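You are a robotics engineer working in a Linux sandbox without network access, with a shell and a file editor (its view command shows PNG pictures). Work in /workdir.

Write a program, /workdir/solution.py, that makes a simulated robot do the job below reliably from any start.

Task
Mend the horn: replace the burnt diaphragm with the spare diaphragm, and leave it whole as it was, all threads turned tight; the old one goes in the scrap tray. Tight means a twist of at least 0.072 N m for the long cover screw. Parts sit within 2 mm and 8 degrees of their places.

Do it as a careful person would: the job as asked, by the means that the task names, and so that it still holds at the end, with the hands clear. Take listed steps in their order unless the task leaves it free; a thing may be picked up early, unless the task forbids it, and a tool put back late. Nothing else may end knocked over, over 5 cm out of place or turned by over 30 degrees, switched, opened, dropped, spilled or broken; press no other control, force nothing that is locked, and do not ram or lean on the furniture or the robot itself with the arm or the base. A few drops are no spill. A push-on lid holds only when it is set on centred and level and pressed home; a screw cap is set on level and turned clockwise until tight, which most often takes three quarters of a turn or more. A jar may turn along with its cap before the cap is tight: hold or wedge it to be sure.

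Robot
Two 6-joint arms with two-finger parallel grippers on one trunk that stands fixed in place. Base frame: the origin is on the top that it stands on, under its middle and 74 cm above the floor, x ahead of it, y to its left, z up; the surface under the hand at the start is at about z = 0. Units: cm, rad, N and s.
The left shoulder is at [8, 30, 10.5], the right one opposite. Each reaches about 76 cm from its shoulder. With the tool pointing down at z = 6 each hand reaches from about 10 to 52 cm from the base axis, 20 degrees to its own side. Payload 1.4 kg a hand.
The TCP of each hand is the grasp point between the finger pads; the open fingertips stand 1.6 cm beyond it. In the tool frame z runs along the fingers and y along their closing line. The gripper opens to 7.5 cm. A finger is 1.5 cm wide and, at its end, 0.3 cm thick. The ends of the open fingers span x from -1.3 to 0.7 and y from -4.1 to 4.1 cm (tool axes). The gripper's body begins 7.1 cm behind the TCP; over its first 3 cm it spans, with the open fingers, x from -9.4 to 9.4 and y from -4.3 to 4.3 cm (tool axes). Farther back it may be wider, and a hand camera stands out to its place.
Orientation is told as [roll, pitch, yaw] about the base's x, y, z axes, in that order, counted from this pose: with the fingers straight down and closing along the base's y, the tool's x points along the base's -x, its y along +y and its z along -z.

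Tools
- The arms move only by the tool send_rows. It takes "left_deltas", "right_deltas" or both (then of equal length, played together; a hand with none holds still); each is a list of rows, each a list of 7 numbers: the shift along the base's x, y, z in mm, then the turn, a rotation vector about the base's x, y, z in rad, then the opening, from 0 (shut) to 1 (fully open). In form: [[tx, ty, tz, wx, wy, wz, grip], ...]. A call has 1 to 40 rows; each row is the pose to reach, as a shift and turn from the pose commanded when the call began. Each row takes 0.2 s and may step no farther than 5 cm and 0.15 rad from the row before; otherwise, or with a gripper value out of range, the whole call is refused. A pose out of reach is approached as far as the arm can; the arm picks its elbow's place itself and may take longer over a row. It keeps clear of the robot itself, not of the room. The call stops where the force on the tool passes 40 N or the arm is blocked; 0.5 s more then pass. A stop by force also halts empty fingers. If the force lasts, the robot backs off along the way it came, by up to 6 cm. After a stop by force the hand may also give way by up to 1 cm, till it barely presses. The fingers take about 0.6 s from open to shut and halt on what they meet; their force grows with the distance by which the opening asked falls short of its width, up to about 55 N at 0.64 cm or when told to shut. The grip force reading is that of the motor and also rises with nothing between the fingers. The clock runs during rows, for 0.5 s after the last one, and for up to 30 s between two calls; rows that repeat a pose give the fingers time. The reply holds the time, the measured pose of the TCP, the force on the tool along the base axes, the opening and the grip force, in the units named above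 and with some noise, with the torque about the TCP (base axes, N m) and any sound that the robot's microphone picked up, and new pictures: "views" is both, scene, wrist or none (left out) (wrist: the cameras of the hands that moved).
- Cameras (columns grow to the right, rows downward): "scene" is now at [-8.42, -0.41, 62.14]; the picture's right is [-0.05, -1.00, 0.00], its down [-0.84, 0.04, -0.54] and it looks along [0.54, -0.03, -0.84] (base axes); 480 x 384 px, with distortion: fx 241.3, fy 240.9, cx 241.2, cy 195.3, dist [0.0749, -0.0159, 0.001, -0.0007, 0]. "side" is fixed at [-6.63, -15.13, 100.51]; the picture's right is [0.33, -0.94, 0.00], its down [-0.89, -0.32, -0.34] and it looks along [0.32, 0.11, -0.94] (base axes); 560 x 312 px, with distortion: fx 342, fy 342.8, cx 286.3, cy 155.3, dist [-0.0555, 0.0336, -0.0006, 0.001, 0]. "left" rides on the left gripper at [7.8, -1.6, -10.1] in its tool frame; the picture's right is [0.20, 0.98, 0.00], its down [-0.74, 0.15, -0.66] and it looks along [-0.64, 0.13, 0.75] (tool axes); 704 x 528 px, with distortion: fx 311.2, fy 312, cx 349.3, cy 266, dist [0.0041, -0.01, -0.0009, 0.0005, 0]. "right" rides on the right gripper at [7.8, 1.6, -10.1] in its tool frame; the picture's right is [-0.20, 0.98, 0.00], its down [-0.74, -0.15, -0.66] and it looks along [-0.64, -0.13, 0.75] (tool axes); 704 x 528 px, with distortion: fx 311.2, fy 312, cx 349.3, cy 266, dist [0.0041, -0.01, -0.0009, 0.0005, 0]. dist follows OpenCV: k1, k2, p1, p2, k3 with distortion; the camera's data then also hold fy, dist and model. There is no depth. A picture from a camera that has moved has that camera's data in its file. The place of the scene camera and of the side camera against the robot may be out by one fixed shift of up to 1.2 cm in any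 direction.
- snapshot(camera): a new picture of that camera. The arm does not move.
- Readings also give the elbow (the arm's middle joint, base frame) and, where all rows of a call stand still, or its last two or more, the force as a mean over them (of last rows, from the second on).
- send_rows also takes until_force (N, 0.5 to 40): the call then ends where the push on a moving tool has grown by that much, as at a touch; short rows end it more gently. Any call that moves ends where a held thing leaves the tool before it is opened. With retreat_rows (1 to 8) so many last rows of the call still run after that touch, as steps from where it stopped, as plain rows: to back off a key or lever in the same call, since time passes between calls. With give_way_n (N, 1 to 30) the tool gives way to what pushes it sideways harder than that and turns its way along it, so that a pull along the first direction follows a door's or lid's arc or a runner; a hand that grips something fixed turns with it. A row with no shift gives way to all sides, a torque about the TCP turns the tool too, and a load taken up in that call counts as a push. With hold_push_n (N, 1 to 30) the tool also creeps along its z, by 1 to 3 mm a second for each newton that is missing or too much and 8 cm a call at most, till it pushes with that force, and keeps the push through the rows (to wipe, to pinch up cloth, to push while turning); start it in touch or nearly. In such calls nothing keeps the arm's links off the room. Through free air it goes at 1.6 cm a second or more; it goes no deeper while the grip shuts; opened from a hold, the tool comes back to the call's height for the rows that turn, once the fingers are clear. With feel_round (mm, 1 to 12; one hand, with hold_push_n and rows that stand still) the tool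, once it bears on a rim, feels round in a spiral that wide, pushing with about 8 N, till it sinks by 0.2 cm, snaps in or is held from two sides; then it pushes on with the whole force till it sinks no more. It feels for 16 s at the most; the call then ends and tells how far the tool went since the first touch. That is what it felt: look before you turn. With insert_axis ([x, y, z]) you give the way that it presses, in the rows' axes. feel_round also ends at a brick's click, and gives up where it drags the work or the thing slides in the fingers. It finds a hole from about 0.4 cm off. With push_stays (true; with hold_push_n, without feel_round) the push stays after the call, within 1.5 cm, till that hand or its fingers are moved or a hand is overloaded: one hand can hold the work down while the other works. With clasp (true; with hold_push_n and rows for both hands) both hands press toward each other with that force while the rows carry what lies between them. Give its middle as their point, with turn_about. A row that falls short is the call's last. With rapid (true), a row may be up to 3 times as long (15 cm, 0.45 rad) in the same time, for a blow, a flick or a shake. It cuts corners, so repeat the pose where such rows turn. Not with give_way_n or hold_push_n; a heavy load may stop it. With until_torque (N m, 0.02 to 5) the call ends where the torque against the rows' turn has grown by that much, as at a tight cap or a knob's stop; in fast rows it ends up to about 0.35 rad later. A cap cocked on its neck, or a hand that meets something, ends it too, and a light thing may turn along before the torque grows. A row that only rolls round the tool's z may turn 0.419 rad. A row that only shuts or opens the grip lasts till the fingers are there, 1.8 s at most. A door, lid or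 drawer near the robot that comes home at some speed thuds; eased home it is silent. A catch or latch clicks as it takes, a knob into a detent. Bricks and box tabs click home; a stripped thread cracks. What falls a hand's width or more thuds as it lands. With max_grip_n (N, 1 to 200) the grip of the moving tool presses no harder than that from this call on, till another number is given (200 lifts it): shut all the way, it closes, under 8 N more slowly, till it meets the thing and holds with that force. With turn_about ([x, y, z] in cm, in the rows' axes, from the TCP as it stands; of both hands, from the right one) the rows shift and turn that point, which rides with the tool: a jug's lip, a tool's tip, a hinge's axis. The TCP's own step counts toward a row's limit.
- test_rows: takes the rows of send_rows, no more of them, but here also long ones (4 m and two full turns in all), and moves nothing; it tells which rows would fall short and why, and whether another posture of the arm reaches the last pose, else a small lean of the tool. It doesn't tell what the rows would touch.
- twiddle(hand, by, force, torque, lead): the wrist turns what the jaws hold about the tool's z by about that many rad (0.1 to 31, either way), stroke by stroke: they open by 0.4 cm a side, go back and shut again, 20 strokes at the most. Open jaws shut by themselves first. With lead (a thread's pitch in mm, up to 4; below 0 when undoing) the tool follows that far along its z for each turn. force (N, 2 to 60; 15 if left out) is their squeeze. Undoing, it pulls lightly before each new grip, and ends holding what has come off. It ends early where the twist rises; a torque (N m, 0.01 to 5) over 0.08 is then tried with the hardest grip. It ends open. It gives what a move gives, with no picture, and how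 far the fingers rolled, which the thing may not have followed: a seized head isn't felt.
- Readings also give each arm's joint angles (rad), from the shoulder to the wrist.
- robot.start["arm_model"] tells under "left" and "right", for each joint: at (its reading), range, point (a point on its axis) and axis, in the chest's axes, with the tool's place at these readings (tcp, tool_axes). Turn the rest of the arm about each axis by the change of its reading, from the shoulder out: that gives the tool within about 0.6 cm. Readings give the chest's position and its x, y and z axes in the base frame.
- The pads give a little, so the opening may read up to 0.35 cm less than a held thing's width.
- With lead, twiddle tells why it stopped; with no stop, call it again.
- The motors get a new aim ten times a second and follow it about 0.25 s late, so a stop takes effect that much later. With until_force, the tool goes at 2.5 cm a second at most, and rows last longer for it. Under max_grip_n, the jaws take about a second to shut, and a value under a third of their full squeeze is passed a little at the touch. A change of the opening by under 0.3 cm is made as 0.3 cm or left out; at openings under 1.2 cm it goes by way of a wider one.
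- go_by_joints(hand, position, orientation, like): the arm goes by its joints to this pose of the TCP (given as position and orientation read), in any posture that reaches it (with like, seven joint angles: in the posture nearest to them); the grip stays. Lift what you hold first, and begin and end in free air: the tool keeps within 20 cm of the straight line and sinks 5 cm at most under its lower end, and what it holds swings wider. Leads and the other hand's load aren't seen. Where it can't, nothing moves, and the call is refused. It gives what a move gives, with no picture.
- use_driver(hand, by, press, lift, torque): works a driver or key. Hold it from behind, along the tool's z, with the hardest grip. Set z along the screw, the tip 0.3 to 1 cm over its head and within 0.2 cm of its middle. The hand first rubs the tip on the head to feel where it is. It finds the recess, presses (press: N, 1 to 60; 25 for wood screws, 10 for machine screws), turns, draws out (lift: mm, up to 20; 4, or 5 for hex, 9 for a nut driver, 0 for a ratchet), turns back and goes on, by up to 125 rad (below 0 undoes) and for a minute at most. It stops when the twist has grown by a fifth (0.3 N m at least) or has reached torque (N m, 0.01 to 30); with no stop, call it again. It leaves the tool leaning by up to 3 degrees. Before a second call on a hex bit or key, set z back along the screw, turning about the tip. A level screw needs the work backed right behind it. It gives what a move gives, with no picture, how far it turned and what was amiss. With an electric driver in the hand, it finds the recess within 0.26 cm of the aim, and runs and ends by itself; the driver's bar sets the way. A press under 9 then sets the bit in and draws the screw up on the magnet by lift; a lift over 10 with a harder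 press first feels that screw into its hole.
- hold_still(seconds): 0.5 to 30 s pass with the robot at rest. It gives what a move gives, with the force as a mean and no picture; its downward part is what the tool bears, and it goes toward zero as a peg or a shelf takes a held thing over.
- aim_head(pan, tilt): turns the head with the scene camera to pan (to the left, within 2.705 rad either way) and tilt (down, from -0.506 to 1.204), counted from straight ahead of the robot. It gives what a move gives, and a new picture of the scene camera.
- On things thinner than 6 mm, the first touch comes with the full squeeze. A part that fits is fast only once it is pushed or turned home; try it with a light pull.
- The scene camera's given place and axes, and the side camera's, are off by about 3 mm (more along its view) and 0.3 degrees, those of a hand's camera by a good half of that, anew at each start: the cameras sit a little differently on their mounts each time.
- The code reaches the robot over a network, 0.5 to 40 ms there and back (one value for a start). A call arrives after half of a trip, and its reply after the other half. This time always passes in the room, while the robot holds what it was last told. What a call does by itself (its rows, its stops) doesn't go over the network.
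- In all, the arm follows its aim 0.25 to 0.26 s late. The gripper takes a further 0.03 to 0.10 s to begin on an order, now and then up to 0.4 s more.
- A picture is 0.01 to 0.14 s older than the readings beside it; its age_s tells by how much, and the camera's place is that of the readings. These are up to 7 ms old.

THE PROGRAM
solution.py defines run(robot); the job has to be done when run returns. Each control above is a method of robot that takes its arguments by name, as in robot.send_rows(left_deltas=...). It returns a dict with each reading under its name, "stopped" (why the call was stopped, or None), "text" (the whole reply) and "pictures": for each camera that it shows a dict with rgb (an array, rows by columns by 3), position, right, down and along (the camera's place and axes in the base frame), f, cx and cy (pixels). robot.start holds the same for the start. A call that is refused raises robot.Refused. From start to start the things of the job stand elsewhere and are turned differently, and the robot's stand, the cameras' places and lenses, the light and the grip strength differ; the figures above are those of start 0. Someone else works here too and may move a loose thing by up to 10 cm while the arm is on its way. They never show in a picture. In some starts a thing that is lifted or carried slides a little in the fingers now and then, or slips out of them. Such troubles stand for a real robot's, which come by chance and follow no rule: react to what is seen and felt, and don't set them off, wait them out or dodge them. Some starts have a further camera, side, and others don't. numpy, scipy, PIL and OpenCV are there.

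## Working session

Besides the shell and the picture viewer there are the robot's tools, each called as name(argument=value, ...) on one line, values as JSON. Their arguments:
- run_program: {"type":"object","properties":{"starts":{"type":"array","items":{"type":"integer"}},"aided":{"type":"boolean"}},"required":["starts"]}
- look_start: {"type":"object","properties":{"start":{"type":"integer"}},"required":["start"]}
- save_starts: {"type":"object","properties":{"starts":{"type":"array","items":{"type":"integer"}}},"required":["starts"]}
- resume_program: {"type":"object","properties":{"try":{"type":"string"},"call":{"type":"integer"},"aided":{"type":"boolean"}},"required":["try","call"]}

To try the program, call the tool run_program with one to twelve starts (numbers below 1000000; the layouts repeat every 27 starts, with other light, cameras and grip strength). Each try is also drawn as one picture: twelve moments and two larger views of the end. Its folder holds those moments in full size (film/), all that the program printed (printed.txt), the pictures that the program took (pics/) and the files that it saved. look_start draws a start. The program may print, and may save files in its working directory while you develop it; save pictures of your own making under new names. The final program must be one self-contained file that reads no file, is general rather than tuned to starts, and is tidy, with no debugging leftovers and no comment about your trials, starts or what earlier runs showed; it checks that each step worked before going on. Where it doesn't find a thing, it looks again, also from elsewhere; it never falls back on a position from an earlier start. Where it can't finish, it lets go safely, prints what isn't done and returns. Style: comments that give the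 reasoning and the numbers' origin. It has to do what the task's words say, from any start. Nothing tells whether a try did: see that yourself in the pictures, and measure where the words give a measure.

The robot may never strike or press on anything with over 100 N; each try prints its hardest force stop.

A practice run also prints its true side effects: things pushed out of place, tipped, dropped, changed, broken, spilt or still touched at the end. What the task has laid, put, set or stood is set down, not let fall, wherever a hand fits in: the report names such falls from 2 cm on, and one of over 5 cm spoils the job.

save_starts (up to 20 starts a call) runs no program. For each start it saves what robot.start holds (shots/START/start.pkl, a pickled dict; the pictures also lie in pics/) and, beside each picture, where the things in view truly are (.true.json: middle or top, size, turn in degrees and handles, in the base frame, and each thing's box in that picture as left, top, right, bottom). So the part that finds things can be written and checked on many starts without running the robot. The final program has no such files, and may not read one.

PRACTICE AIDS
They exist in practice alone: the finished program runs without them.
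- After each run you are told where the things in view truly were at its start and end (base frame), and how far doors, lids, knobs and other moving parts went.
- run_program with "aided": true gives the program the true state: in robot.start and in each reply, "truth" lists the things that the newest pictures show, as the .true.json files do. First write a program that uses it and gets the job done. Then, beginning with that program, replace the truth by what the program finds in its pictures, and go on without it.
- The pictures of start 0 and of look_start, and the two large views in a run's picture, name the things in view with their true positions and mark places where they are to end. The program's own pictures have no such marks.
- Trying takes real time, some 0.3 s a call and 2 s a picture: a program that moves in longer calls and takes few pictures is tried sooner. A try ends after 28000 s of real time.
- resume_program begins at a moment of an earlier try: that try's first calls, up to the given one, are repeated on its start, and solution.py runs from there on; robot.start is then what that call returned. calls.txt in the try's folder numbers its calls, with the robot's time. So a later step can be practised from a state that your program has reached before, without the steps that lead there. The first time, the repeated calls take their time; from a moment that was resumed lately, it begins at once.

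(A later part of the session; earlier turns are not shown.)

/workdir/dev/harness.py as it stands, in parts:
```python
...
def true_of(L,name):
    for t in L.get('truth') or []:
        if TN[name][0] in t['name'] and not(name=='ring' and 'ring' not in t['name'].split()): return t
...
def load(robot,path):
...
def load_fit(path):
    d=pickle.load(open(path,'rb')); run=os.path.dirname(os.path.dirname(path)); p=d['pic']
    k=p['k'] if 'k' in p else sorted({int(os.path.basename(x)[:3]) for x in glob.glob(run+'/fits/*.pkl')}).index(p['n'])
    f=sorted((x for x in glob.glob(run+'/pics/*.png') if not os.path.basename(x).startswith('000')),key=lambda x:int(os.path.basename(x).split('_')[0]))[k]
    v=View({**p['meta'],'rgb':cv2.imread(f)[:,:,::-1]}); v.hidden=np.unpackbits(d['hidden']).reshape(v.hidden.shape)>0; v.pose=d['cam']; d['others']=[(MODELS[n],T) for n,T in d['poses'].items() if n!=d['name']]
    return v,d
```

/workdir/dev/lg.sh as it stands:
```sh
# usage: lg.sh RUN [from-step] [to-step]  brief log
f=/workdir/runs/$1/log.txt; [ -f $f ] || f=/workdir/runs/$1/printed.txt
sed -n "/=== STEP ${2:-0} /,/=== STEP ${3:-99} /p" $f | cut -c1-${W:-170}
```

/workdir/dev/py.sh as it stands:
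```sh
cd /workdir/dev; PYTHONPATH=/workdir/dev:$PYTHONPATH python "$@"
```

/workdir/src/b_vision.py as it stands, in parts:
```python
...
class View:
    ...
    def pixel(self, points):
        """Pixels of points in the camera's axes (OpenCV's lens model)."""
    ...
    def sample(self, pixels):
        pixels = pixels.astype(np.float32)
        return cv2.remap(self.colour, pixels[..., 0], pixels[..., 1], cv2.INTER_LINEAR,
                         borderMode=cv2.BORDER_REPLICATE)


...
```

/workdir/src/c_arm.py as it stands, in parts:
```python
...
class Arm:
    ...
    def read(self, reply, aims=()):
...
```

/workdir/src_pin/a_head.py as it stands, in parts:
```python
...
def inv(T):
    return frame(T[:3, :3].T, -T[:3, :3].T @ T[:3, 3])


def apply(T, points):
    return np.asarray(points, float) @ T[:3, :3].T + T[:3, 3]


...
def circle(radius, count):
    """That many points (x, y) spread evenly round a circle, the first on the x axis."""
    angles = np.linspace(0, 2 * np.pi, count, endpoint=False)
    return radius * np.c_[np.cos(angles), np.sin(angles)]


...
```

```bash
cd /workdir && head -20 solution.py; cat dev/build.py; python -m pyflakes solution.py 2>&1 | head; W=170 bash dev/lg.sh 095_start353 6 7 | grep -v "^ *\. " | head -40; tail -12 runs/095_start353/printed.txt
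```

```text
import collections
import contextlib
import itertools

import cv2
import numpy as np
from scipy.spatial.distance import cdist


# ---------------------------------------------------------------- geometry
# Poses are 4 x 4 matrices; lengths are in cm and angles in rad throughout.

UP = np.array([0., 0., 1.])


def rot(w):
    return cv2.Rodrigues(np.array(w, float))[0]


def rotvec(R):
import glob,sys
def text(parts='abcdefgh'):
    return ''.join(open(f).read() for f in sorted(glob.glob('/workdir/src/[%s]_*.py'%parts)))
if __name__=='__main__':
    open('/workdir/solution.py','w').write(text())
python3.13: No module named pyflakes
=== STEP 6 lay the burnt diaphragm in the scrap tray call 259 t 401.1 real 691
> scrap(burnt diaphragm) #259 t401
 > inspect(scrap tray, left) #259 t401
  .w 261 l scrap tray 1.00/72 step [-16.8  -0.2  -8.8   0.7   1.4  -1.2] sd [12.2 12.3  1.1  0.3  0.4  5.7] ERR [ 4.3  5.7 -0.1] mm yaw 0 tilt 0
 > pick(burnt diaphragm, left h-0.90 t0.60) #261 t407
  = left.grip(7.50) None at [37.05 -9.25 15.36] w 7.45 F [-0.5, 1.8, -0.4] calls 1
  = left.settle([37.26 -9.44 10.17], (0.15,0.15,0.10), 0.03) True at [37.25 -9.44 10.25] w 7.45 F [-1.3, 1.2, 1.6] calls 4
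  = left.grip(0) None at [37.24 -9.4  10.22] w 5.47 F [-1.6, 1.5, -0.5] calls 3
  = left.dip(3) 0.05 at [37.22 -9.3  13.19] w 5.47 F [1.7, -0.8, -1.2] calls 3
 < pick True
 > inspect(scrap tray, left) #279 t433
[drop] burnt diaphragm [43.33 13.6   9.12]
  = left.grip(7.50) None at [43.01 13.73 11.5 ] w 7.47 F [-1.0, -0.3, -1.5] calls 1
[fell] {}
the burnt diaphragm slipped out of the left hand; looking for it
> recover(burnt diaphragm) #284 t440
 = left.grip(7.50) None at [43.02 13.72 11.66] w 7.47 F [-1.6, 0.0, 0.0] calls 1
 = left.dip(3) -0.05 at [42.89 13.82 14.76] w 7.47 F [1.1, -0.6, -0.1] calls 3
> inspect(burnt diaphragm, left) #288 t446
 = search(view, burnt diaphragm) True [35.97 21.62  0.  ] yaw 113 ERR [-0.3  5.2 -4. ] mm yaw 24 tilt 0
 TURN again
 = search(view, burnt diaphragm) True [36.05 21.66  0.  ] yaw 85 ERR [ 0.5  5.6 -4. ] mm yaw -4 tilt 0
 TURN again
> inspect(scrap tray, left) #292 t484
> scrap(burnt diaphragm) #294 t517
 > inspect(scrap tray, left) #294 t517
< scrap True
=== STEP 7 put in the spare diaphragm call 295 t 518.4 real 1052
[end] 0.5
[drop] ring [37.59 -9.77 14.29]
[fell] {'centre': [37.9, -10.1, 9.5], 'yaw': -89.0, 'tilt': 0}
the ring slipped out of the left hand; looking for it
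[drop] burnt diaphragm [43.33 13.6   9.12]
[fell] {}
the burnt diaphragm slipped out of the left hand; looking for it
[drop] ring [ 22.22 -11.77   7.87]
[fell] {'centre': [22.2, -10.9, 0.5], 'yaw': -106.0, 'tilt': 0}
the ring slipped out of the left hand; looking for it
=== DONE call 628 t 1025.8 real 1910
X 0 M 2 pick False 0 seat False 1 sink 6 run_driver 6 hunt 0
```

```bash
cd /workdir && cat dev/exp_slip.py; for s in 346 347 349 350 354; do echo "--- $s"; cat runs/095_start$s/printed.txt | cut -c1-160; done
```

```text
from harness import *
import re
# plans: (part, which carry of that part (0 = first), where): where = share of the way, or (thing, offset in its axes)
def run(robot,plans):
    key=int(sum(robot.start['pictures']['scene']['position'])*1e4)
    os.makedirs('/workdir/dev/tickets',exist_ok=True)
    for k in range(99):
        try: os.close(os.open('/workdir/dev/tickets/%d'%k,os.O_CREAT|os.O_EXCL)); break
        except FileExistsError: pass
    plan=list(plans[k%len(plans)]); print('[plan]',k,plan); arm_up(plan); main(robot)
def arm_up(plan):
    _travel=Job.travel; _steps=Job.steps; now=[0]
    def steps(job):
        def wrap_(k,f):
            def g(): now[0]=k; return f()
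            return g
        return [(n,wrap_(k,f)) for k,(n,f) in enumerate(_steps(job))]
    Job.steps=steps
    def travel(job,arm,goal):
        if plan and arm.held and arm.held.name in PARTS and now[0]==plan[0][0]:
            _,where=plan.pop(0); part=arm.held
            if isinstance(where,float): arm.glide([arm.q+where*(job.way(arm,goal if goal.shape==(6,) else arm.reach(goal))[0]-arm.q)])
            else:
                p=apply(job.things[where[0]].pose,where[1])
                for turn in (0,.4,-.4,.8,-.8):
                    q=arm.reach(upright(p,arm.bearing(p)+turn-heading_of(inv(part.local)))@inv(part.local))
                    if q is not None and job.room(arm,[q])[0]>1: _travel(job,arm,q); break
            print('[drop]',part.name,part.pose[:3,3]); arm.grip(7.5)
            try: arm.grip(0)
            finally: print('[fell]',{k:v for k,v in (true_of(job.robot.snapshot(camera=arm.side),part.name) or {}).items() if k in('centre','yaw','tilt')})
        _travel(job,arm,goal)
    Job.travel=travel
--- 346
[plan] 6 [(5, 0.6), (7, 0.5), (8, 0.2)]
[end] -0.4
the cover slipped out of the left hand; looking for it
[drop] ring [37.45 -9.38 14.47]
[fell] {'centre': [47.2, -23.8, 0.5], 'yaw': 149.0, 'tilt': 180}
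the ring slipped out of the left hand; looking for it
FAILED take out the ring GiveUp('the ring can not be seen well')
['main_', '<lambda>', 'handle', 'persist', 'inspect']
X 4 M 1 pick False 0 seat False 0 sink 3 run_driver 3 hunt 11
--- 347
[plan] 2 [(5, 0.1), (6, 0.12), (7, 0.9), (8, 0.9)]
[end] -0.3
[drop] ring [36.57 -0.17 11.29]
[fell] {'centre': [42.5, 10.0, 0.5], 'yaw': -51.0, 'tilt': 180}
the ring slipped out of the left hand; looking for it
[drop] burnt diaphragm [35.86  0.16 10.3 ]
[fell] {'centre': [39.6, 5.7, 0.8], 'yaw': 22.0, 'tilt': 180}
the burnt diaphragm slipped out of the left hand; looking for it
[drop] spare diaphragm [30.93 -4.34 16.39]
[fell] {'centre': [30.2, -4.7, 8.9], 'yaw': -75.0, 'tilt': 0}
the spare diaphragm slipped out of the left hand; looking for it
[drop] ring [35.96  0.09 17.6 ]
[fell] {}
the ring slipped out of the left hand; looking for it
FAILED put in the ring GiveUp('there is no room to move the ring')
['main_', '<lambda>', 'handle', 'persist', 'install', 'make_ready', 'park_part', 'waiting_place']
X 12 M 0 pick False 0 seat False 0 sink 3 run_driver 3 hunt 0
--- 349
[plan] 1 [(5, 0.05), (6, 0.05), (7, 0.95), (8, 0.95)]
[end] -0.1
[drop] ring [38.46 -9.84 12.68]
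[fell] {'centre': [37.9, -10.0, 9.5], 'yaw': -89.0, 'tilt': 0}
the ring slipped out of the left hand; looking for it
[drop] burnt diaphragm [38.96 -7.4  10.29]
[fell] {'centre': [38.5, -8.0, 8.9], 'yaw': -87.0, 'tilt': 0}
the burnt diaphragm slipped out of the left hand; looking for it
[drop] spare diaphragm [37.34 -9.83 17.9 ]
[fell] {'centre': [37.0, -9.9, 8.8], 'yaw': -91.0, 'tilt': 5}
the spare diaphragm slipped out of the left hand; looking for it
the ring slipped out of the left hand; looking for it
[drop] ring [27.14 -4.12  7.37]
[fell] {'centre': [27.0, -4.0, 0.5], 'yaw': -89.0, 'tilt': 0}
the ring slipped out of the left hand; looking for it
FAILED put in the ring GiveUp('the ring could not be moved')
['main_', '<lambda>', 'handle', 'persist']
X 18 M 0 pick False 13 seat False 0 sink 3 run_driver 3 hunt 1
--- 350
[plan] 3 [(5, 0.15), (7, 0.85)]
[end] 0.1
the cover slipped out of the left hand; looking for it
[drop] ring [30.95 -4.85 11.97]
[fell] {'centre': [30.8, -4.5, 9.3], 'yaw': -91.0, 'tilt': 23}
the ring slipped out of the left hand; looking for it
FAILED take out the ring GiveUp('the ring is nowhere to be seen')
['main_', '<lambda>', 'handle', 'persist', 'inspect', 'hunt']
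X 7 M 0 pick False 0 seat False 0 sink 3 run_driver 3 hunt 9
--- 354
[plan] 9 [(4, 0.0), (5, 0.02), (8, 0.98)]
[end] 0.1
[drop] cover [ 32.67 -15.53  12.  ]
[fell] {'centre': [33.3, -15.0, 9.8], 'yaw': -90.0, 'tilt': 0}
the cover slipped out of the left hand; looking for it
[drop] ring [ 33.45 -14.8   12.08]
[fell] {}
the ring slipped out of the left hand; looking for it
FAILED take out the ring GiveUp('the ring can not be seen well')
['main_', '<lambda>', 'handle', 'persist', 'inspect']
X 3 M 0 pick False 0 seat False 0 sink 3 run_driver 3 hunt 9
```

```bash
cd /workdir && W=175 bash dev/lg.sh 095_start349 8 9 | sed 's/step \[.*\] sd \[[^]]*\]//' | head -130 | tail -105
```

```text
< install False
> inspect(ring, left) #407 t660
 .  409 l ring 0.63/141  ERR [ 2.8 -0.5 -0.3] mm yaw -8 tilt 0
> install(ring) #409 t664
 > pick(ring, left h-0.70 t0.60) #409 t664
  = left.grip(7.50) None at [26.48 -2.7   7.24] w 7.50 F [0.9, -1.2, 0.1] calls 1
  .  412 l ring 0.53/120  ERR [ 2.9 -0.6 -0.3] mm yaw -8 tilt 0
  .  414 l ring 0.69/155  ERR [ 3.  -0.7 -0.3] mm yaw -8 tilt 0
  .  416 l ring 0.82/184  ERR [ 3.  -0.7 -0.3] mm yaw -8 tilt 0
  = left.settle([26.15 -1.98  2.11], (0.15,0.15,0.10), 0.03) False at [26.12 -1.93  2.01] w 7.50 F [0.8, -1.0, -0.6] calls 10
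  = left.grip(0) None at [26.12 -1.96  2.  ] w 5.52 F [0.0, 1.6, -0.3] calls 3
   !! STOPPED 430 send_rows stopped in row 8 (left hand): the held thing left the tool; the commanded pose is now the measured one
   ## 430 stopped in row 8 (left hand): the held thing left the tool; the commanded pose is now the measured one
the ring slipped out of the left hand; looking for it
> recover(ring) #430 t691
 = left.grip(7.50) None at [26.44 -2.51  4.6 ] w 7.50 F [-0.6, 0.8, -0.1] calls 1
 = left.dip(3) -0.04 at [26.58 -2.81  7.61] w 7.50 F [0.7, -0.8, -1.4] calls 3
> inspect(ring, left) #434 t696
 = search(view, ring) True [26.64 -2.9   0.  ] yaw -6 ERR [ 2.4 -0.  -0.5] mm yaw -7 tilt 0
 .  436 l ring 0.55/121  ERR [2.4 0.  0.4] mm yaw -7 tilt 0
> inspect(horn, left) #436 t699
 .  438 l horn 0.97/227  ERR [ 4.1 -0.1 -0.4] mm yaw -0 tilt 0
> install(ring) #438 t713
  > inspect(horn, left) #438 t713
   .  439 l horn 0.97/226  ERR [ 4.1 -0.1 -0.4] mm yaw -0 tilt 0
  .  440 l spare diaphragm 0.78/71  ERR [5.  0.1 0.1] mm yaw 0 tilt 0
 = in_horn(spare diaphragm) True 
 = sits(spare diaphragm) True [ 0.5  0.1 -0.   0.6  0.1  0.4]
< install False
> inspect(ring, left) #440 t714
 = search(view, ring) True [26.57 -3.09  0.  ] yaw -5 ERR [ 1.7 -1.9 -0.5] mm yaw -6 tilt 0
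 .  442 l ring 0.54/120  ERR [ 1.7 -1.7 -1.6] mm yaw -6 tilt 0
> install(ring) #442 t718
 > pick(ring, left h-0.70 t0.60) #442 t718
  = left.grip(7.50) None at [26.33 -3.18  6.9 ] w 7.50 F [-1.3, -0.3, -1.2] calls 1
  .  445 l ring 0.55/124  ERR [ 1.4 -1.3 -0.8] mm yaw -8 tilt 0
  .  447 l ring 0.74/166  ERR [ 1.6 -1.5 -0.9] mm yaw -6 tilt 0
  .  449 l ring 0.67/150  ERR [ 1.6 -1.4 -0.9] mm yaw -6 tilt 0
  = left.settle([26.11 -2.56  2.06], (0.15,0.15,0.10), 0.03) True at [26.14 -2.68  2.06] w 7.50 F [-0.2, -0.1, 1.0] calls 1
  = left.grip(0) None at [26.2  -2.72  2.12] w 5.52 F [-0.2, 1.5, 0.2] calls 3
  = left.dip(3) -0.03 at [26.49 -3.19  5.11] w 5.52 F [1.1, -2.1, -1.0] calls 3
  .  457 l ring 0.77/147  ERR [ 1.7 -0.8  1.2] mm yaw -6 tilt 5
 < pick True
 > seat(ring) #457 t750
  > line_up(ring) #457 t750
[drop] ring [27.14 -4.12  7.37]
   = left.grip(7.50) None at [26.65 -3.51  9.3 ] w 7.50 F [-0.2, 0.8, -1.0] calls 1
[fell] {'centre': [27.0, -4.0, 0.5], 'yaw': -89.0, 'tilt': 0}
the ring slipped out of the left hand; looking for it
> recover(ring) #461 t758
 = left.grip(7.50) None at [26.66 -3.48  9.3 ] w 7.50 F [-0.4, 1.0, -1.1] calls 1
 = left.dip(3) 0.10 at [26.65 -3.43 12.13] w 7.50 F [0.2, -0.3, -0.9] calls 3
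> inspect(ring, left) #465 t764
 = search(view, ring) True [27.16 -4.03  0.  ] yaw -5 ERR [ 1.6 -0.3 -0.5] mm yaw -6 tilt 0
 .  467 l ring 0.52/116  ERR [ 1.6 -0.3 -0.3] mm yaw -6 tilt 0
> inspect(horn, left) #467 t767
 .  469 l horn 0.98/224  ERR [ 4.2 -0.1 -0.4] mm yaw -0 tilt 0
> install(ring) #469 t783
  > inspect(horn, left) #469 t783
   .  470 l horn 0.97/228  ERR [ 4.2 -0.1 -0.4] mm yaw -0 tilt 0
  .  471 l spare diaphragm 0.78/70  ERR [5.  0.2 0.1] mm yaw 0 tilt 0
 = in_horn(spare diaphragm) True 
 = sits(spare diaphragm) True [0.5 0.2 0.  0.5 0.  0.4]
< install False
> inspect(ring, left) #471 t785
 = search(view, ring) True [27.13 -4.18  0.  ] yaw -5 ERR [ 1.3 -1.8 -0.5] mm yaw -6 tilt 0
 .  473 l ring 0.55/123  ERR [ 1.3 -1.8 -0.7] mm yaw -6 tilt 0
> install(ring) #473 t789
 > pick(ring, left h-0.90 t0.60) #473 t789
  = left.grip(7.50) None at [27.02 -4.29  7.09] w 7.50 F [0.0, -0.2, 1.1] calls 1
  X  476 l ring 0.59/134  ERR [ 1.3 -1.8 -0.7] mm yaw -6 tilt 0
  = left.dip(3) -0.13 at [27.08 -4.43 10.18] w 7.50 F [1.1, -0.2, -0.7] calls 3
  = left.grip(7.50) None at [27.1  -4.5  10.19] w 7.50 F [-0.5, -0.1, 0.3] calls 1
 < pick False
< install False
> inspect(ring, left) #480 t812
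 = search(view, ring) True [27.18 -4.16  0.  ] yaw -4 ERR [ 1.8 -1.6 -0.5] mm yaw -5 tilt 0
 .  482 l ring 0.52/117  ERR [ 1.7 -1.6 -0.1] mm yaw -5 tilt 0
> inspect(horn, left) #482 t816
 .  484 l horn 0.97/231  ERR [ 4.2 -0.1 -0.4] mm yaw -0 tilt 0
> install(ring) #484 t832
 > pick(ring, left h-0.90 t0.60) #484 t832
  = left.grip(7.50) None at [27.13 -4.29  7.23] w 7.50 F [0.3, -0.2, 0.1] calls 1
  X  487 l ring 0.59/134  ERR [ 1.9 -1.1 -0.2] mm yaw -5 tilt 0
  = left.dip(3) -0.08 at [27.24 -4.5  10.37] w 7.50 F [0.9, -1.9, 1.0] calls 2
  = left.grip(7.50) None at [27.24 -4.5  10.36] w 7.50 F [-0.2, -0.1, -0.7] calls 1
 < pick False
< install False
> inspect(ring, left) #490 t842
 = search(view, ring) True [27.24 -4.18  0.  ] yaw -4 ERR [ 2.4 -1.8 -0.5] mm yaw -5 tilt 0
 .  492 l ring 0.54/119  ERR [ 2.5 -1.8 -1.5] mm yaw -5 tilt 0
> inspect(horn, left) #492 t845
 .  494 l horn 0.97/229  ERR [ 4.2 -0.1 -0.4] mm yaw -0 tilt 0
> install(ring) #494 t859
 > pick(ring, left h-0.90 t0.60) #494 t859
  = left.grip(7.50) None at [27.18 -4.38  7.02] w 7.50 F [0.4, -0.3, -0.6] calls 1
  X  497 l ring 0.60/135  ERR [ 2.6 -1.9 -1.5] mm yaw -5 tilt 0
  = left.dip(3) 0.11 at [27.26 -4.51  9.87] w 7.50 F [0.3, -0.5, -1.5] calls 3
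  = left.grip(7.50) None at [27.33 -4.56  9.9 ] w 7.50 F [0.1, -0.8, 0.1] calls 1
 < pick False
< install False
> inspect(ring, left) #501 t869
 = search(view, ring) True [27.3  -4.24  0.  ] yaw -9 ERR [ 3.  -2.4 -0.5] mm yaw -10 tilt 0
 .  503 l ring 0.50/111  ERR [ 1.9 -1.1  0.1] mm yaw -10 tilt 0
> inspect(horn, left) #503 t872
```

```bash
cd /workdir && cat dev/t102.py; ls runs/095_start349/fits | tail -5; ls runs/095_start349/pics | awk -F_ '$1>=495 && $1<=520' | head; sed -n 1,200p dev/harness.py | cut -c1-220
```

```text
from t100 import *
from multiprocessing import Pool
def one(path):
    job,v,d=scene('/workdir/runs/'+path); thing=job.things[d['name']]; tr=true_pose(d)
    job.fallen={thing}; job.false_leads=[]; thing.last_seen=thing.pose; t0=time.time()
    n=len(job.leads(v,labels(v),thing)); r=Bench.search(job,v,thing); Q=thing.pose
    return '%s %s leads %d %.0fs %s %s tilt %.0f yaw %.0f'%(path,tr and (tr['centre'],tr['tilt'],tr['yaw']+90),n,time.time()-t0,r,Q[:3,3],np.degrees(np.arccos(min(1,Q[2,2]))),np.degrees(yaw_of(Q)))
for l in Pool(8).map(one,sys.argv[1:]): print(l)
637_ring.pkl
639_horn.jpg
639_horn.pkl
643_ring.jpg
643_ring.pkl
495_left.json
495_left.png
503_left.json
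503_left.png
508_left.json
508_left.png
514_left.json
514_left.png
516_left.json
516_left.png
from lib import *
import functools,traceback
TN={'horn':('speaker horn',0),'cover':('blue driver cover',0),'ring':('ring',0),'burnt diaphragm':('burnt diaphragm',0),'spare diaphragm':('spare diaphragm',0),
    'driver':('electric cross screwdriver shaft',0),'tool block':('tool block',0),'scrap tray':('scrap tray',0),'pad':('pink',0),'screw block':('screw block',0),'bottle':('spirit',0)}
class Rec:
    def __init__(s,r,n=0): s.r=r; s.start=r.start; s.Refused=r.Refused; s.last=dict(r.start); s.n=n; s.pic={}
    def __getattr__(s,k):
        if k.startswith('__') or k=='r': raise AttributeError(k)
        f=getattr(s.r,k)
        def g(**kw):
            o=f(**kw); s.last={**s.last,**o}; s.n+=1
            for c,p in (o.get('pictures') or {}).items(): s.pic=dict(n=s.n,k=s.pic.get('k',-1)+1,cam=c,meta={k:v for k,v in p.items() if k!='rgb'})
            if o.get('stopped'): print('   !! STOPPED',s.n,k,o['stopped'])
            for l in o['text'].split('\n'):
                if k not in('test_rows','snapshot') and l.strip() and not l.startswith(('left_','right_','left joints','right joints','chest','head','t:','picture')): print('   ##',s.n,l[:250])
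            return o
        return g
def true_of(L,name):
    for t in L.get('truth') or []:
        if TN[name][0] in t['name'] and not(name=='ring' and 'ring' not in t['name'].split()): return t
def err(job,t):
    x=true_of(job.robot.last,t.name)
    if not x or not t.found: return ''
    P=t.pose
    if t.name=='driver': return 'ERR %s mm tilt %s'%(((P[:3,3]-x['pivot'])*10).round(1),((P[:2,2]-x['axis'][:2])*57).round(1))
    mid={'horn':(0,0,4.15),'cover':(.44,0,2),'ring':(0,0,.45),'tool block':(0,0,3.5),'scrap tray':(0,0,1.5),'pad':(0,0,.4),'screw block':(0,0,1.3),'bottle':(0,0,4.1)}.get(t.name,(0,0,.8))
    return 'ERR %s mm yaw %.0f tilt %s'%(((apply(P,mid)-x['centre'])*10).round(1),np.degrees(wrap(yaw_of(P)-np.radians(x['yaw']+(0 if t.name=='tool block' else 90)))),x.get('tilt'))
_Fit=Fit; LAST=[]
import lib
class SpyFit(_Fit):
    def __init__(s,view,solids,guess,doubt,others=(),start=None):
        _Fit.__init__(s,view,solids,guess,doubt,others,start); s.args=(guess,doubt); LAST.append(s)
lib.Fit=SpyFit
DEPTH=[0]
def short(x):
    if isinstance(x,Arm): return x.side
    if isinstance(x,Thing): return x.name
    if isinstance(x,np.ndarray): return str((x[:3,3] if x.shape==(4,4) else x).round(2))
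    if isinstance(x,(float,np.floating)): return '%.2f'%x
    if isinstance(x,Grip): return '%s h%.2f t%.2f'%(x.arm.side,heading_of(x.pose),np.arctan2(x.pose[:2,2]@[np.cos(heading_of(x.pose)),np.sin(heading_of(x.pose))],-x.pose[2,2]))
    if isinstance(x,list) and len(x)>4: return '[%d]'%len(x)
    if isinstance(x,(list,tuple)): return '('+','.join(short(y) for y in x)+')'
    if isinstance(x,View): return 'view'
    return str(x)[:40]
def traced(cls,name,result=False):
    f=getattr(cls,name)
    @functools.wraps(f)
    def g(s,*a,**k):
        tag=(s.side+'.' if isinstance(s,Arm) else '')+name+'('+', '.join(short(x) for x in a)+')'
        if not result: print(' '*DEPTH[0]+'>',tag,'#%d t%.0f'%(s.robot.n,s.robot.last['t']),flush=True)
        DEPTH[0]+=1; n0=s.robot.n
        try: r=f(s,*a,**k)
        finally: DEPTH[0]-=1
        if result:
            x=''
            if isinstance(s,Arm): x='at %s w %.2f F %s calls %d'%(s.pose[:3,3],s.width,s.reply[s.side+'_ft_force'],s.robot.n-n0)
            if name=='on_screw': x=s.tip_from(a[0])
            if name=='sits': x=(gap(s.seat_of(a[0]),a[0].pose)*[10,10,10,57,57,57]).round(1)
            if name=='cover_comes_free': x=(gap(s.seat_of(s.cover),s.cover.pose)*[10,10,10,57,57,57]).round(1)
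            if name=='search' and r: x='%s yaw %.0f %s'%(a[1].pose[:3,3],np.degrees(yaw_of(a[1].pose)),err(s,a[1]))
            print(' '*DEPTH[0]+'=',tag,short(r),x)
        elif r is not None and name not in('overview',): print(' '*DEPTH[0]+'<',name,short(r))
        return r
    setattr(cls,name,g)
for n in ('overview','hunt','inspect','pick','set_down','seat','recover','park_part','scrap','install','aim_driver','sink_tip','run_driver','line_up','drive','stand_back'):
    if n!='stand_back': traced(Job,n)
for n in ('search','waiting_place','drives_in','on_screw','cover_comes_free','sits','in_horn','screw_play'): traced(Job,n,True)
for n in ('settle','dip','grip'): traced(Arm,n,True)
_fit=Job.fit
def fit(job,view,arm,thing,*a,**k):
    cam=inv(arm.pose@arm.mount); poses={t.name:cam@t.pose for t in job.known()}
    if k.get('again'): print(' '*DEPTH[0]+'TURN again')
    LAST.clear(); r=_fit(job,view,arm,thing,*a,**k)
    if not LAST: return r
    F=LAST[0]; guess,doubt=F.args; wide=0; n=job.robot.pic['n']
    for j,W in enumerate(LAST[1:]):
        if W.sound() and W.count>1.2*F.count+3: F=W; wide=2 if W.prior[5,5]-doubt[5,5]>.009 else 1
    print(' '*DEPTH[0]+('.' if r else 'X')+' wM'[wide],n,arm.side[0],thing.name,'%.2f/%d'%(F.share,F.count),'step',(gap(guess,F.pose)*[10,10,10,57,57,57]).round(1),'sd',(np.sqrt(np.diag(doubt))*[10,10,10,57,57,57]).round
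    os.makedirs('fits',exist_ok=True); tag='fits/%03d_%s%s'%(n,thing.name.split()[0],'b' if a else '')
    cv2.imwrite(tag+'.jpg',draw(view,F,sc=2,pad=40))
    pickle.dump(dict(pic=job.robot.pic,hidden=np.packbits(view.hidden),guess=guess,doubt=doubt,poses=poses,name=thing.name,ok=r,cam=inv(cam),fit=F.pose,truth=job.robot.last.get('truth'),width=arm.width,mount=arm.mount),o
    LAST.clear(); return r
Job.fit=fit
_st=Job.see_turn
def see_turn(job,arm,thing,*a):
    P=thing.pose; r=_st(job,arm,thing,*a); g=gap(P,thing.pose)
    if abs(g[5])>.05: print('[turn] %s %s'%(thing.name,(g*[10,10,10,57,57,57]).round(0)),err(job,thing))
    return r
Job.see_turn=see_turn
_press=Job.press
def press(job,*F):
    _press(job,*F); L=job.robot.last
    print(' '*DEPTH[0]+'p',F,'tip',min((job.tip_from(k) for k in range(3)),key=lambda v:abs(v[:2]).sum()),'F',L['right_ft_force'],L['right_ft_torque'])
Job.press=press
_send=Arm.send
def send(a,aims,**o):
    q0,a0,s0=a.q.copy(),a.aim.copy(),a.slack[0]
    try: return _send(a,aims,**o)
    finally:
        with open('sends.jsonl','a') as f: f.write(json.dumps(dict(n=a.robot.n,side=a.side,q0=q0.tolist(),a0=a0.tolist(),aims=np.array(aims).tolist(),q=a.q.tolist(),slack=a.slack[0],err=a.errors.tolist(),trim=a.trim.toli
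Arm.send=send
_rel=Arm.release
def release(a,w):
    print('[release] call',a.robot.n,file=open('release.txt','a')); _rel(a,w)
Arm.release=release
def save(job,name):
    r=job.robot; job.robot=None; keep=[a.reply for a in job.arms]
    for a in job.arms: a.robot=None; a.reply={k:v for k,v in a.reply.items() if k!='pictures'}
    pickle.dump((job,r.n),open(name,'wb')); job.robot=r
    for a,k in zip(job.arms,keep): a.robot=r; a.reply=k
def load(robot,path):
    job,n=pickle.load(open(path,'rb')); job.robot=Rec(robot,n)
    for a in job.arms: a.robot=job.robot
    for k,v in (('fallen',set()),('knocked',False),('higher',0),('swung',np.eye(4)),('failed',[]),('blocked',[]),('left_end',job.horn.pose[1,3]+61.5)):
        if not hasattr(job,k): setattr(job,k,v)
    for t in job.things.values():
        t.solids=MODELS[t.name]
        if not hasattr(t,'last_seen'): t.last_seen=t.pose if t.found else None
    job.left.other,job.right.other=job.right,job.left
    return job
def main(robot,*a,**k):
    out=sys.stdout
    with open('log.txt','w',buffering=1) as f, contextlib.redirect_stdout(f): job=main_(robot,*a,**k)
    L=open('log.txt').read().split('\n'); c=collections.Counter(l.strip()[:2] for l in L)
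    for l in L:
        if l.startswith(('FAILED','=== DONE','[')) or 'slipped' in l: print(l[:200])
    print('X',c['X '],'M',c['.M'],'pick False',sum('< pick False' in l for l in L),'seat False',sum('< seat False' in l for l in L),'sink',sum('> sink_tip' in l for l in L),'run_driver',sum('> run_driver' in l for l in L
def main_(robot,state=None,first=0,last=99):
    job=load(robot,state) if state else Job(Rec(robot)); t0=time.time()
    steps=job.steps()
    for k,(name,step) in enumerate(steps):
        if k<first: continue
        save(job,'s%d.pkl'%k); print('=== STEP',k,name,'call',job.robot.n,'t',job.robot.last['t'],'real %.0f'%(time.time()-t0),flush=True)
        if k==1: print('[end] %.1f'%(job.left_end-job.horn.pose[1,3]-62))
        if k>last: return job
        try: step()
        except Exception as e:
            print('FAILED',name,repr(e)); print(''.join(traceback.format_tb(e.__traceback__)[-6:]) if not isinstance(e,GiveUp) else [f.name for f in traceback.extract_tb(e.__traceback__) if f.name!='g']); return job
    print('=== DONE call',job.robot.n,'t',job.robot.last['t'],'real %.0f'%(time.time()-t0))
    return job
def load_fit(path):
    d=pickle.load(open(path,'rb')); run=os.path.dirname(os.path.dirname(path)); p=d['pic']
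    k=p['k'] if 'k' in p else sorted({int(os.path.basename(x)[:3]) for x in glob.glob(run+'/fits/*.pkl')}).index(p['n'])
    f=sorted((x for x in glob.glob(run+'/pics/*.png') if not os.path.basename(x).startswith('000')),key=lambda x:int(os.path.basename(x).split('_')[0]))[k]
    v=View({**p['meta'],'rgb':cv2.imread(f)[:,:,::-1]}); v.hidden=np.unpackbits(d['hidden']).reshape(v.hidden.shape)>0; v.pose=d['cam']; d['others']=[(MODELS[n],T) for n,T in d['poses'].items() if n!=d['name']]
    return v,d
```

```bash
cd /workdir && cat dev/t100.py | head -30; cat > dev/t130.py <<'EOF'
from harness import *
from multiprocessing import Pool
def one(path):
    try: v,d=load_fit(path)
    except Exception as e: return None
    T=d['fit']; P=d['cam']@T; tr=true_of(dict(truth=d['truth']),d['name'])
    if not tr or d['width']<6 or np.linalg.norm(P[:2,3]-tr['centre'][:2])>1.6 or tr.get('tilt',0) not in (0,180): return None
    if d['name']!='ring' and tr.get('tilt',0): return None
    if d['name']!='ring' and 'ring' in d['poses'] and np.linalg.norm((d['poses']['ring']-T)[:3,3])<2.5: return None
    eye=inv(T)[:3,3]
    rim,middle=v.sample(v.pixel(apply(T,[np.c_[circle(r,24),np.ones(24)] for r in (2.4,.9)])))
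    rim2=v.sample(v.pixel(apply(T,[np.c_[circle(2.44,24),.87*np.ones(24)]])))[0]
    return path,d['name'],P[2,3],eye[2]/np.linalg.norm(eye),np.median(middle[:,0])/np.median(rim[:,0]),np.quantile(rim[:,0]-abs(rim[:,2]),[.25,.5,.75]),np.quantile(rim2[:,0]-abs(rim2[:,2]),[.25,.5,.75]),np.median(middle,0)
paths=[p for r in ('095','094','092','091','089') for n in ('ring','spare','burnt') for p in glob.glob(f'/workdir/runs/{r}_*/fits/*_{n}.pkl')]
print(len(paths))
R=[r for r in Pool(2).map(one,paths) if r]
pickle.dump(R,open('/workdir/dev/t130.pkl','wb'))
EOF
time bash dev/py.sh /workdir/dev/t130.py
```

```text
from harness import *
import harness
def scene(path):
    v,d=load_fit(path); run=os.path.dirname(os.path.dirname(path))
    job,_=pickle.load(open(run+'/s4.pkl','rb'))
    for n,T in d['poses'].items():
        t=job.things[n]; P=d['cam']@T
        t.holder=None; t.local=P; t.solids=MODELS[n]
    return job,v,d
def true_pose(d):
    for t in d['truth'] or []:
        if TN[d['name']][0] in t['name'] and not(d['name']=='ring' and 'ring' not in t['name'].split()): return t
if __name__=='__main__':
  for path in sys.argv[1:]:
    job,v,d=scene('/workdir/runs/'+path); thing=job.things[d['name']]; tr=true_pose(d); cam=inv(v.pose)
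    others=[(t.solids,cam@t.pose) for t in job.known(thing)]
    P=v.pose@d['fit']; R=thing.solids[0].radius; res=[]; t0=time.time()
    doubt=np.diag(np.array([1.5,1.5,.6,.03,.03,.3])**2+ASLANT**2)
    for tilt in (0,.25,.5,.8):
      for way in circle(1,8 if tilt else 1):
        pose=frame(rot(tilt*np.cross([*way,0],UP)),[*P[:2,3],R*np.sin(tilt)])@turned(yaw_of(P))
        under=pose[:3,3]+np.outer([0,.5,1],R*np.r_[way*np.cos(tilt),np.sin(tilt)])
        F=harness._Fit(v,thing.solids,cam@pose,doubt,others); Q=v.pose@F.pose
        res.append((F.share,F.count,tilt,np.min(job.gaps(under,thing)),Q[:3,3],np.degrees(np.arccos(Q[2,2]))))
    print(path,tr and (tr['centre'],tr['tilt']),'%.1fs'%(time.time()-t0),'flat %.2f'%res[0][0])
    for r in sorted(res,key=lambda r:-r[0])[:4]: print('    %.2f/%d start %.2f gap %.1f'%r[:4],r[4],'tilt %.0f'%r[5])
2238
real	0m30.550s
user	0m44.447s
sys	0m8.393s
```

```bash
cd /workdir && cat > dev/t131.py <<'EOF'
import pickle,numpy as np
np.set_printoptions(precision=2,suppress=True,linewidth=200)
R=[r for r in pickle.load(open('/workdir/dev/t130.pkl','rb')) if r[3]>.28]
Q=[0,.01,.05,.25,.5,.75,.95,.99,1]
for n in ('ring','spare diaphragm','burnt diaphragm'):
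  for hi in (0,1):
    S=[r for r in R if r[1]==n and (r[2]>5)==hi]
    print(n,'horn' if hi else 'table',len(S))
    print('  gleam',np.quantile([r[4] for r in S],Q))
    for k in range(3): print('  q%d'%k,np.quantile([r[5][k] for r in S],Q).round(0),' z.87',np.quantile([r[6][k] for r in S],Q).round(0))
    def like(r): return 'ring' if r[4]<1.4 and r[5][0]>45 else 'spare diaphragm' if r[4]>1.05 else 'burnt diaphragm'
    bad=[r for r in S if like(r)!=n]; print('  wrong',len(bad),[ (r[0][14:].replace('/fits',''),round(r[4],1),r[5].round(0)) for r in bad[::max(1,len(bad)//4)]][:5])
EOF
python dev/t131.py
```

```text
ring table 241
  gleam [0.31 0.47 0.56 0.77 0.98 1.15 1.46 1.52 1.58]
  q0 [ -4.  27.  48.  62.  77.  99. 121. 173. 185.]  z.87 [ -2.  29.  47.  61.  76. 100. 121. 173. 185.]
  q1 [ 19.  45.  55.  70.  85. 108. 133. 181. 218.]  z.87 [ 22.  46.  56.  69.  85. 108. 133. 181. 220.]
  q2 [ 55.  62.  65.  81.  97. 115. 149. 209. 226.]  z.87 [ 55.  62.  65.  78.  92. 114. 148. 210. 228.]
  wrong 24 [('095_start349/643_ring.pkl', np.float32(1.5), array([62., 72., 84.])), ('095_start349/617_ring.pkl', np.float32(1.4), array([62., 70., 81.])), ('095_start349/553_ring.pkl', np.float32(1.5), array([56., 68., 81.])), ('091_start322/254_ring.pkl', np.float32(0.5), array([18., 44., 81.]))]
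ring horn 206
  gleam [0.11 0.13 0.19 0.24 0.29 0.34 0.48 0.53 0.55]
  q0 [ 36.  45.  50.  62.  79.  94. 108. 117. 119.]  z.87 [ 40.  46.  54.  65.  82.  99. 111. 117. 126.]
  q1 [ 49.  57.  63.  80.  92. 106. 116. 122. 127.]  z.87 [ 49.  55.  64.  79.  94. 108. 121. 126. 131.]
  q2 [ 59.  70.  86.  97. 106. 117. 126. 131. 133.]  z.87 [ 59.  70.  77.  97. 106. 116. 129. 132. 137.]
  wrong 2 [('092_start317/205_ring.pkl', np.float32(0.3), array([38., 49., 59.])), ('089_start317/234_ring.pkl', np.float32(0.2), array([36., 55., 86.]))]
spare diaphragm table 401
  gleam [1.02 1.39 2.05 2.55 2.84 3.09 3.6  3.81 4.36]
  q0 [ 8.  9. 12. 16. 21. 26. 36. 50. 68.]  z.87 [ 6. 10. 11. 16. 21. 26. 36. 50. 65.]
  q1 [11. 12. 14. 20. 26. 31. 42. 58. 70.]  z.87 [12. 14. 15. 20. 25. 31. 41. 58. 70.]
  q2 [13. 14. 17. 24. 30. 36. 49. 71. 87.]  z.87 [13. 15. 17. 25. 30. 36. 49. 71. 87.]
  wrong 4 [('095_start355/029_spare.pkl', np.float32(1.2), array([51., 59., 67.])), ('095_start355/027_spare.pkl', np.float32(1.4), array([58., 65., 73.])), ('091_start328/026_spare.pkl', np.float32(1.0), array([54., 70., 87.])), ('091_start328/018_spare.pkl', np.float32(1.3), array([68., 69., 71.]))]
spare diaphragm horn 69
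  gleam [1.55 1.56 1.62 2.15 2.57 2.83 3.2  3.32 3.34]
  q0 [ 9. 10. 12. 18. 23. 41. 44. 46. 47.]  z.87 [ 9. 10. 11. 15. 21. 27. 32. 33. 34.]
  q1 [14. 14. 16. 22. 26. 46. 50. 52. 52.]  z.87 [14. 15. 15. 22. 27. 33. 39. 40. 41.]
  q2 [17. 18. 19. 23. 29. 48. 53. 54. 55.]  z.87 [15. 16. 18. 23. 29. 48. 52. 53. 54.]
  wrong 0 []
burnt diaphragm table 40
  gleam [0.34 0.38 0.44 0.6  0.64 0.71 0.87 0.98 1.  ]
  q0 [11. 12. 15. 21. 23. 27. 32. 34. 35.]  z.87 [ 1.  1.  3.  5. 10. 21. 28. 28. 29.]
  q1 [24. 24. 24. 27. 29. 32. 38. 42. 45.]  z.87 [ 9. 11. 16. 20. 25. 29. 34. 40. 44.]
  q2 [30. 30. 31. 33. 35. 38. 42. 57. 65.]  z.87 [23. 24. 28. 30. 33. 37. 42. 55. 63.]
  wrong 0 []
burnt diaphragm horn 115
  gleam [0.48 0.49 0.5  0.57 0.62 0.69 0.8  0.85 0.87]
  q0 [ 3.  4.  5. 11. 16. 20. 28. 39. 40.]  z.87 [ 3.  3.  4.  9. 14. 20. 24. 27. 28.]
  q1 [12. 14. 15. 19. 23. 27. 30. 45. 46.]  z.87 [14. 15. 15. 20. 23. 28. 31. 32. 33.]
  q2 [17. 17. 18. 23. 27. 30. 34. 49. 50.]  z.87 [16. 17. 18. 23. 26. 30. 34. 49. 49.]
  wrong 0 []
```

```bash
cd /workdir && cat > dev/t132.py <<'EOF'
import pickle,numpy as np
R=[r for r in pickle.load(open('/workdir/dev/t130.pkl','rb')) if r[3]>.28]
for col,k,th,g in [(5,0,45,1.4),(5,0,45,1.8),(6,0,45,1.8),(6,0,42,1.8),(6,0,40,1.8),(6,0,38,1.8),(6,1,45,1.8),(6,1,50,1.8),(6,1,50,9),(6,0,42,9)]:
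    def like(r): return 'ring' if r[4]<g and r[col][k]>th else 'spare diaphragm' if r[4]>1.05 else 'burnt diaphragm'
    print(col,k,th,g,[sum(like(r)!=n for r in R if r[1]==n and (r[2]>5)==hi) for n in ('ring','spare diaphragm','burnt diaphragm') for hi in (0,1)])
EOF
python dev/t132.py; for s in 346 350 354; do echo "---- $s"; W=175 bash dev/lg.sh 095_start$s 5 6 | sed 's/step \[.*\] sd \[[^]]*\]//' | sed -n '/fell/,$p' | head -32; done
```

```text
5 0 45 1.4 [24, 2, 4, 0, 0, 0]
5 0 45 1.8 [4, 2, 5, 2, 0, 0]
6 0 45 1.8 [4, 2, 5, 0, 0, 0]
6 0 42 1.8 [4, 2, 6, 0, 0, 0]
6 0 40 1.8 [3, 1, 7, 0, 0, 0]
6 0 38 1.8 [3, 0, 9, 0, 0, 0]
6 1 45 1.8 [2, 0, 9, 0, 0, 0]
6 1 50 1.8 [4, 1, 7, 0, 0, 0]
6 1 50 9 [4, 1, 8, 0, 0, 0]
6 0 42 9 [4, 2, 9, 0, 0, 0]
---- 346
[fell] {'centre': [47.2, -23.8, 0.5], 'yaw': 149.0, 'tilt': 180}
the ring slipped out of the left hand; looking for it
> recover(ring) #259 t397
 = left.grip(7.50) None at [36.93 -8.68 16.62] w 7.50 F [-0.5, 0.4, -0.1] calls 1
 = left.dip(3) -0.09 at [36.64 -8.3  19.64] w 7.50 F [2.7, -4.0, 2.3] calls 3
  > inspect(horn, left) #263 t403
   .  265 l horn 0.99/152  ERR [-3.6  5.6 -0.5] mm yaw 1 tilt 0
  X  266 l ring 0.76/120  ERR [-97.3 143.6  89.5] mm yaw 122 tilt 180
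 = in_horn(ring) False 
  > inspect(horn, left) #266 t407
   .  268 l horn 1.00/152  ERR [-3.5  5.5 -0.5] mm yaw 1 tilt 0
  X  269 l ring 0.77/114  ERR [-96.9 143.4  89.5] mm yaw 122 tilt 180
 = in_horn(ring) False 
  > inspect(horn, left) #269 t410
   .  270 l horn 1.00/151  ERR [-3.4  5.4 -0.5] mm yaw 1 tilt 0
  X  271 l ring 0.74/126  ERR [-96.7 143.3  89.5] mm yaw 122 tilt 180
 = in_horn(ring) False 
> inspect(ring, left) #271 t412
 > hunt(ring) #271 t412
  > overview() #271 t412
  = search(view, ring) True [ 47.25 -23.85   0.  ] yaw 1 ERR [ 0.5 -0.5 -0.5] mm yaw 122 tilt 180
 > hunt(ring) #275 t426
  > overview() #275 t426
  = search(view, ring) True [36.05 13.25  0.  ] yaw 1 ERR [-111.5  370.5   -0.5] mm yaw 122 tilt 180
 = search(view, ring) False 
 = search(view, ring) True [48.78 14.59  3.05] yaw 1 ERR [ 16.9 383.5  29.9] mm yaw 122 tilt 180
 .  280 l ring 0.44/94  ERR [ 19.8 368.7  27.2] mm yaw 122 tilt 180
 = search(view, ring) False 
 = search(view, ring) False 
 > hunt(ring) #284 t488
  > overview() #284 t488
  = search(view, ring) True [45.85 23.75  0.  ] yaw 1 ERR [-13.5 475.5  -0.5] mm yaw 122 tilt 180
---- 350
[fell] {'centre': [30.8, -4.5, 9.3], 'yaw': -91.0, 'tilt': 23}
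the ring slipped out of the left hand; looking for it
> recover(ring) #321 t425
 = left.grip(7.50) None at [30.52 -4.25 13.93] w 7.50 F [0.3, 1.0, -0.9] calls 1
 = left.dip(3) -0.21 at [30.3  -3.96 17.05] w 7.50 F [-0.3, 0.4, -0.3] calls 3
  > inspect(horn, left) #325 t430
   .  327 l horn 0.89/126  ERR [-2.2 -2.7 -0.4] mm yaw -1 tilt 0
  X  328 l ring 0.54/81  ERR [17.9 -7.6  1.6] mm yaw -1 tilt 23
 = in_horn(ring) False 
  > inspect(horn, left) #328 t434
   .  329 l horn 0.92/139  ERR [-2.2 -2.7 -0.4] mm yaw -1 tilt 0
  X  330 l ring 0.35/55  ERR [10.1 -5.8  1.6] mm yaw -1 tilt 23
 = in_horn(ring) False 
  > inspect(horn, left) #330 t436
   .  331 l horn 1.00/141  ERR [-2.2 -2.6 -0.4] mm yaw -1 tilt 0
  .  332 l ring 0.49/75  ERR [ 1.2 -5.6 -2.8] mm yaw -5 tilt 23
 = in_horn(ring) False 
> inspect(ring, left) #332 t438
 = search(view, ring) False 
 = search(view, ring) False 
 > hunt(ring) #336 t453
  > overview() #336 t453
  = search(view, ring) True [30.45 -9.5   1.46] yaw -3 ERR [ -5.9 -50.  -74.5] mm yaw -2 tilt 23
 = search(view, ring) False 
 = search(view, ring) False 
 > hunt(ring) #343 t492
  > overview() #343 t492
  = search(view, ring) True [ 18.2 -10.9   1.1] yaw -2 ERR [-126.   -64.   -77.5] mm yaw -1 tilt 23
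 = search(view, ring) False 
 = search(view, ring) False 
 > hunt(ring) #350 t529
  > overview() #350 t529
---- 354
[fell] {}
the ring slipped out of the left hand; looking for it
> recover(ring) #260 t409
 = left.grip(7.50) None at [ 33.15 -14.32  14.18] w 7.44 F [-1.5, 3.0, -2.0] calls 1
 = left.dip(3) 0.04 at [ 33.03 -14.19  17.31] w 7.44 F [2.6, -2.3, 0.7] calls 2
  > inspect(horn, left) #263 t413
   .  265 l horn 0.97/225  ERR [-0.5 -8.2 -0.5] mm yaw -2 tilt 0
  .  266 l ring 0.89/113  ERR [ -25.4 -113.1   64.8] mm yaw -165 tilt 134
 = in_horn(ring) False 
  > inspect(horn, left) #266 t417
   .  267 l horn 0.98/221  ERR [-0.6 -8.2 -0.5] mm yaw -2 tilt 0
  .  268 l ring 0.91/117  ERR [ -26.  -112.1   65.3] mm yaw -153 tilt 134
 = in_horn(ring) False 
  > inspect(horn, left) #268 t419
   .  269 l horn 0.98/220  ERR [-0.6 -8.2 -0.5] mm yaw -2 tilt 0
  .  270 l ring 0.88/117  ERR [ -26.3 -111.6   65.6] mm yaw -153 tilt 134
 = in_horn(ring) False 
> inspect(ring, left) #270 t420
 = search(view, ring) True [18.24 -9.67  1.13] yaw -1 ERR [-166.8  -54.6   -7.6] mm yaw -160 tilt 134
 X  272 l ring 0.55/41  ERR [-166.8  -54.6   -7.6] mm yaw -160 tilt 134
 > hunt(ring) #272 t424
  > overview() #272 t424
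  = search(view, ring) True [ 30.1  -19.3    1.46] yaw -1 ERR [ -52.4 -151.    -4.5] mm yaw -160 tilt 134
 = search(view, ring) True [34.2  -4.84  1.37] yaw -1 ERR [-8.9 -7.6 -5. ] mm yaw -160 tilt 134
 .  278 l ring 0.44/88  ERR [-10.1  -7.7  -4.4] mm yaw -159 tilt 134
 = search(view, ring) False 
 = search(view, ring) False 
 > hunt(ring) #282 t488
  > overview() #282 t488
  = search(view, ring) True [40.25 18.15  0.  ] yaw -0 ERR [ 51.5 223.5 -18.5] mm yaw -159 tilt 134
 = search(view, ring) False 
 = search(view, ring) True [43.85  1.83  4.63] yaw 0 ERR [88.1 60.3 27.8] mm yaw -159 tilt 134
```

```bash
cd /workdir && for d in runs/0[6-9]*_start*; do f=$d/log.txt; [ -f $f ] || f=$d/printed.txt; [ -f $f ] || continue; python - "$d" "$f" <<'EOF'
import sys,re
d,f=sys.argv[1:]; L=open(f).read().split('\n'); step='?'; forced=False; out=[]
for i,l in enumerate(L):
    if l.startswith('=== STEP'): step=l.split()[2]
    if l.startswith('[drop]'): forced=True
    if 'slipped out' in l and 'looking' in l:
        if not forced:
            prev=[x.strip().split('(')[0] for x in L[max(0,i-6):i] if x.strip().startswith(('>','='))]
            out.append((step,l.split()[1],prev[-1] if prev else ''))
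        forced=False
if out: print(d[5:],out,[l[:60] for l in L if l.startswith(('FAILED','Stopped'))])
EOF
done; ls -d runs/0[6-9]*_start* | wc -l
```

```text
062_start7 [('5', 'ring', '> set_down')] []
064_start56 [('4', 'cover', '> set_down')] ["FAILED take off the cover GiveUp('the cover is nowhere to be"]
064_start72 [('5', 'ring', '= left.grip'), ('9', 'cover', '= left.dip')] []
071_start101 [('9', 'cover', '> line_up')] []
071_start104 [('5', 'ring', '> set_down')] []
071_start55 [('9', 'cover', '= left.grip')] []
071_start58 [('1', 'spare', '> set_down')] []
072_start206 [('?', 'cover', '')] []
072_start207 [('?', 'ring', '')] []
072_start209 [('?', 'ring', ''), ('?', 'ring', '')] []
075_start201 [('1', 'spare', '> set_down')] ["FAILED tighten the cover screws GiveUp('screw 1 is missing o"]
075_start206 [('4', 'cover', '> set_down'), ('9', 'cover', '> line_up')] ["FAILED tighten the cover screws GiveUp('screw 2 is missing o"]
075_start58 [('4', 'cover', '= left.grip')] []
080_start201 [('?', 'cover', '= left.grip')] ["FAILED GiveUp('the horn can not be seen well') Traceback (mo"]
084_start201 [('?', 'cover', '> line_up'), ('?', 'cover', '> line_up')] ["FAILED GiveUp('the horn is nowhere to be seen') Traceback (m"]
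085_start305 [('6', 'burnt', '= left.grip')] []
085_start309 [('9', 'cover', '= left.dip')] ["FAILED tighten the cover screws GiveUp('screw 3 is missing o"]
086_start201 [('?', 'cover', '= cover_comes_free')] ["FAILED GiveUp('the right hand can not reach [35.9 13.3 29.2]"]
086_start309 [('?', 'cover', '= left.grip')] ['FAILED Stuck() Traceback (most recent call last):']
087_start114 [('?', 'cover', '> line_up')] ['FAILED Stuck() Traceback (most recent call last):']
087_start305 [('?', 'cover', '> line_up'), ('?', 'cover', '= left.grip')] ['FAILED Stuck() Traceback (most recent call last):']
087_start307 [('?', 'cover', '= left.grip'), ('?', 'cover', '= left.grip')] ["FAILED GiveUp('there is no room to move the cover') Tracebac"]
087_start309 [('?', 'cover', '= left.grip')] []
088_start301 [('?', 'cover', '= cover_comes_free')] ["FAILED GiveUp('the cover is nowhere to be seen') Traceback ("]
088_start302 [('?', 'cover', '= left.grip'), ('?', 'cover', '= left.grip')] ["FAILED GiveUp('the cover is nowhere to be seen') Traceback ("]
088_start307 [('?', 'cover', '> line_up')] []
088_start308 [('?', 'cover', '= left.grip')] []
089_start321 [('4', 'cover', '= cover_comes_free')] []
090_start333 [('?', 'ring', ''), ('?', 'burnt', '')] ['Stopped: the burnt diaphragm can not be seen well. Not done:']
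091_start333 [('1', 'spare', '> set_down')] ["FAILED take out the ring GiveUp('there is no room to move th"]
092_start314 [('6', 'burnt', '> inspect'), ('8', 'ring', '> set_down')] []
093_start336 [('?', 'ring', '')] ['Stopped: the ring can not be seen well. Not done: take out t']
095_start346 [('4', 'cover', '= cover_comes_free')] ["FAILED take out the ring GiveUp('the ring can not be seen we"]
095_start349 [('8', 'ring', '= left.grip')] ["FAILED put in the ring GiveUp('the ring could not be moved')"]
095_start350 [('4', 'cover', '> set_down')] ["FAILED take out the ring GiveUp('the ring is nowhere to be s"]
096_start362 [('?', 'cover', '')] []
203
```

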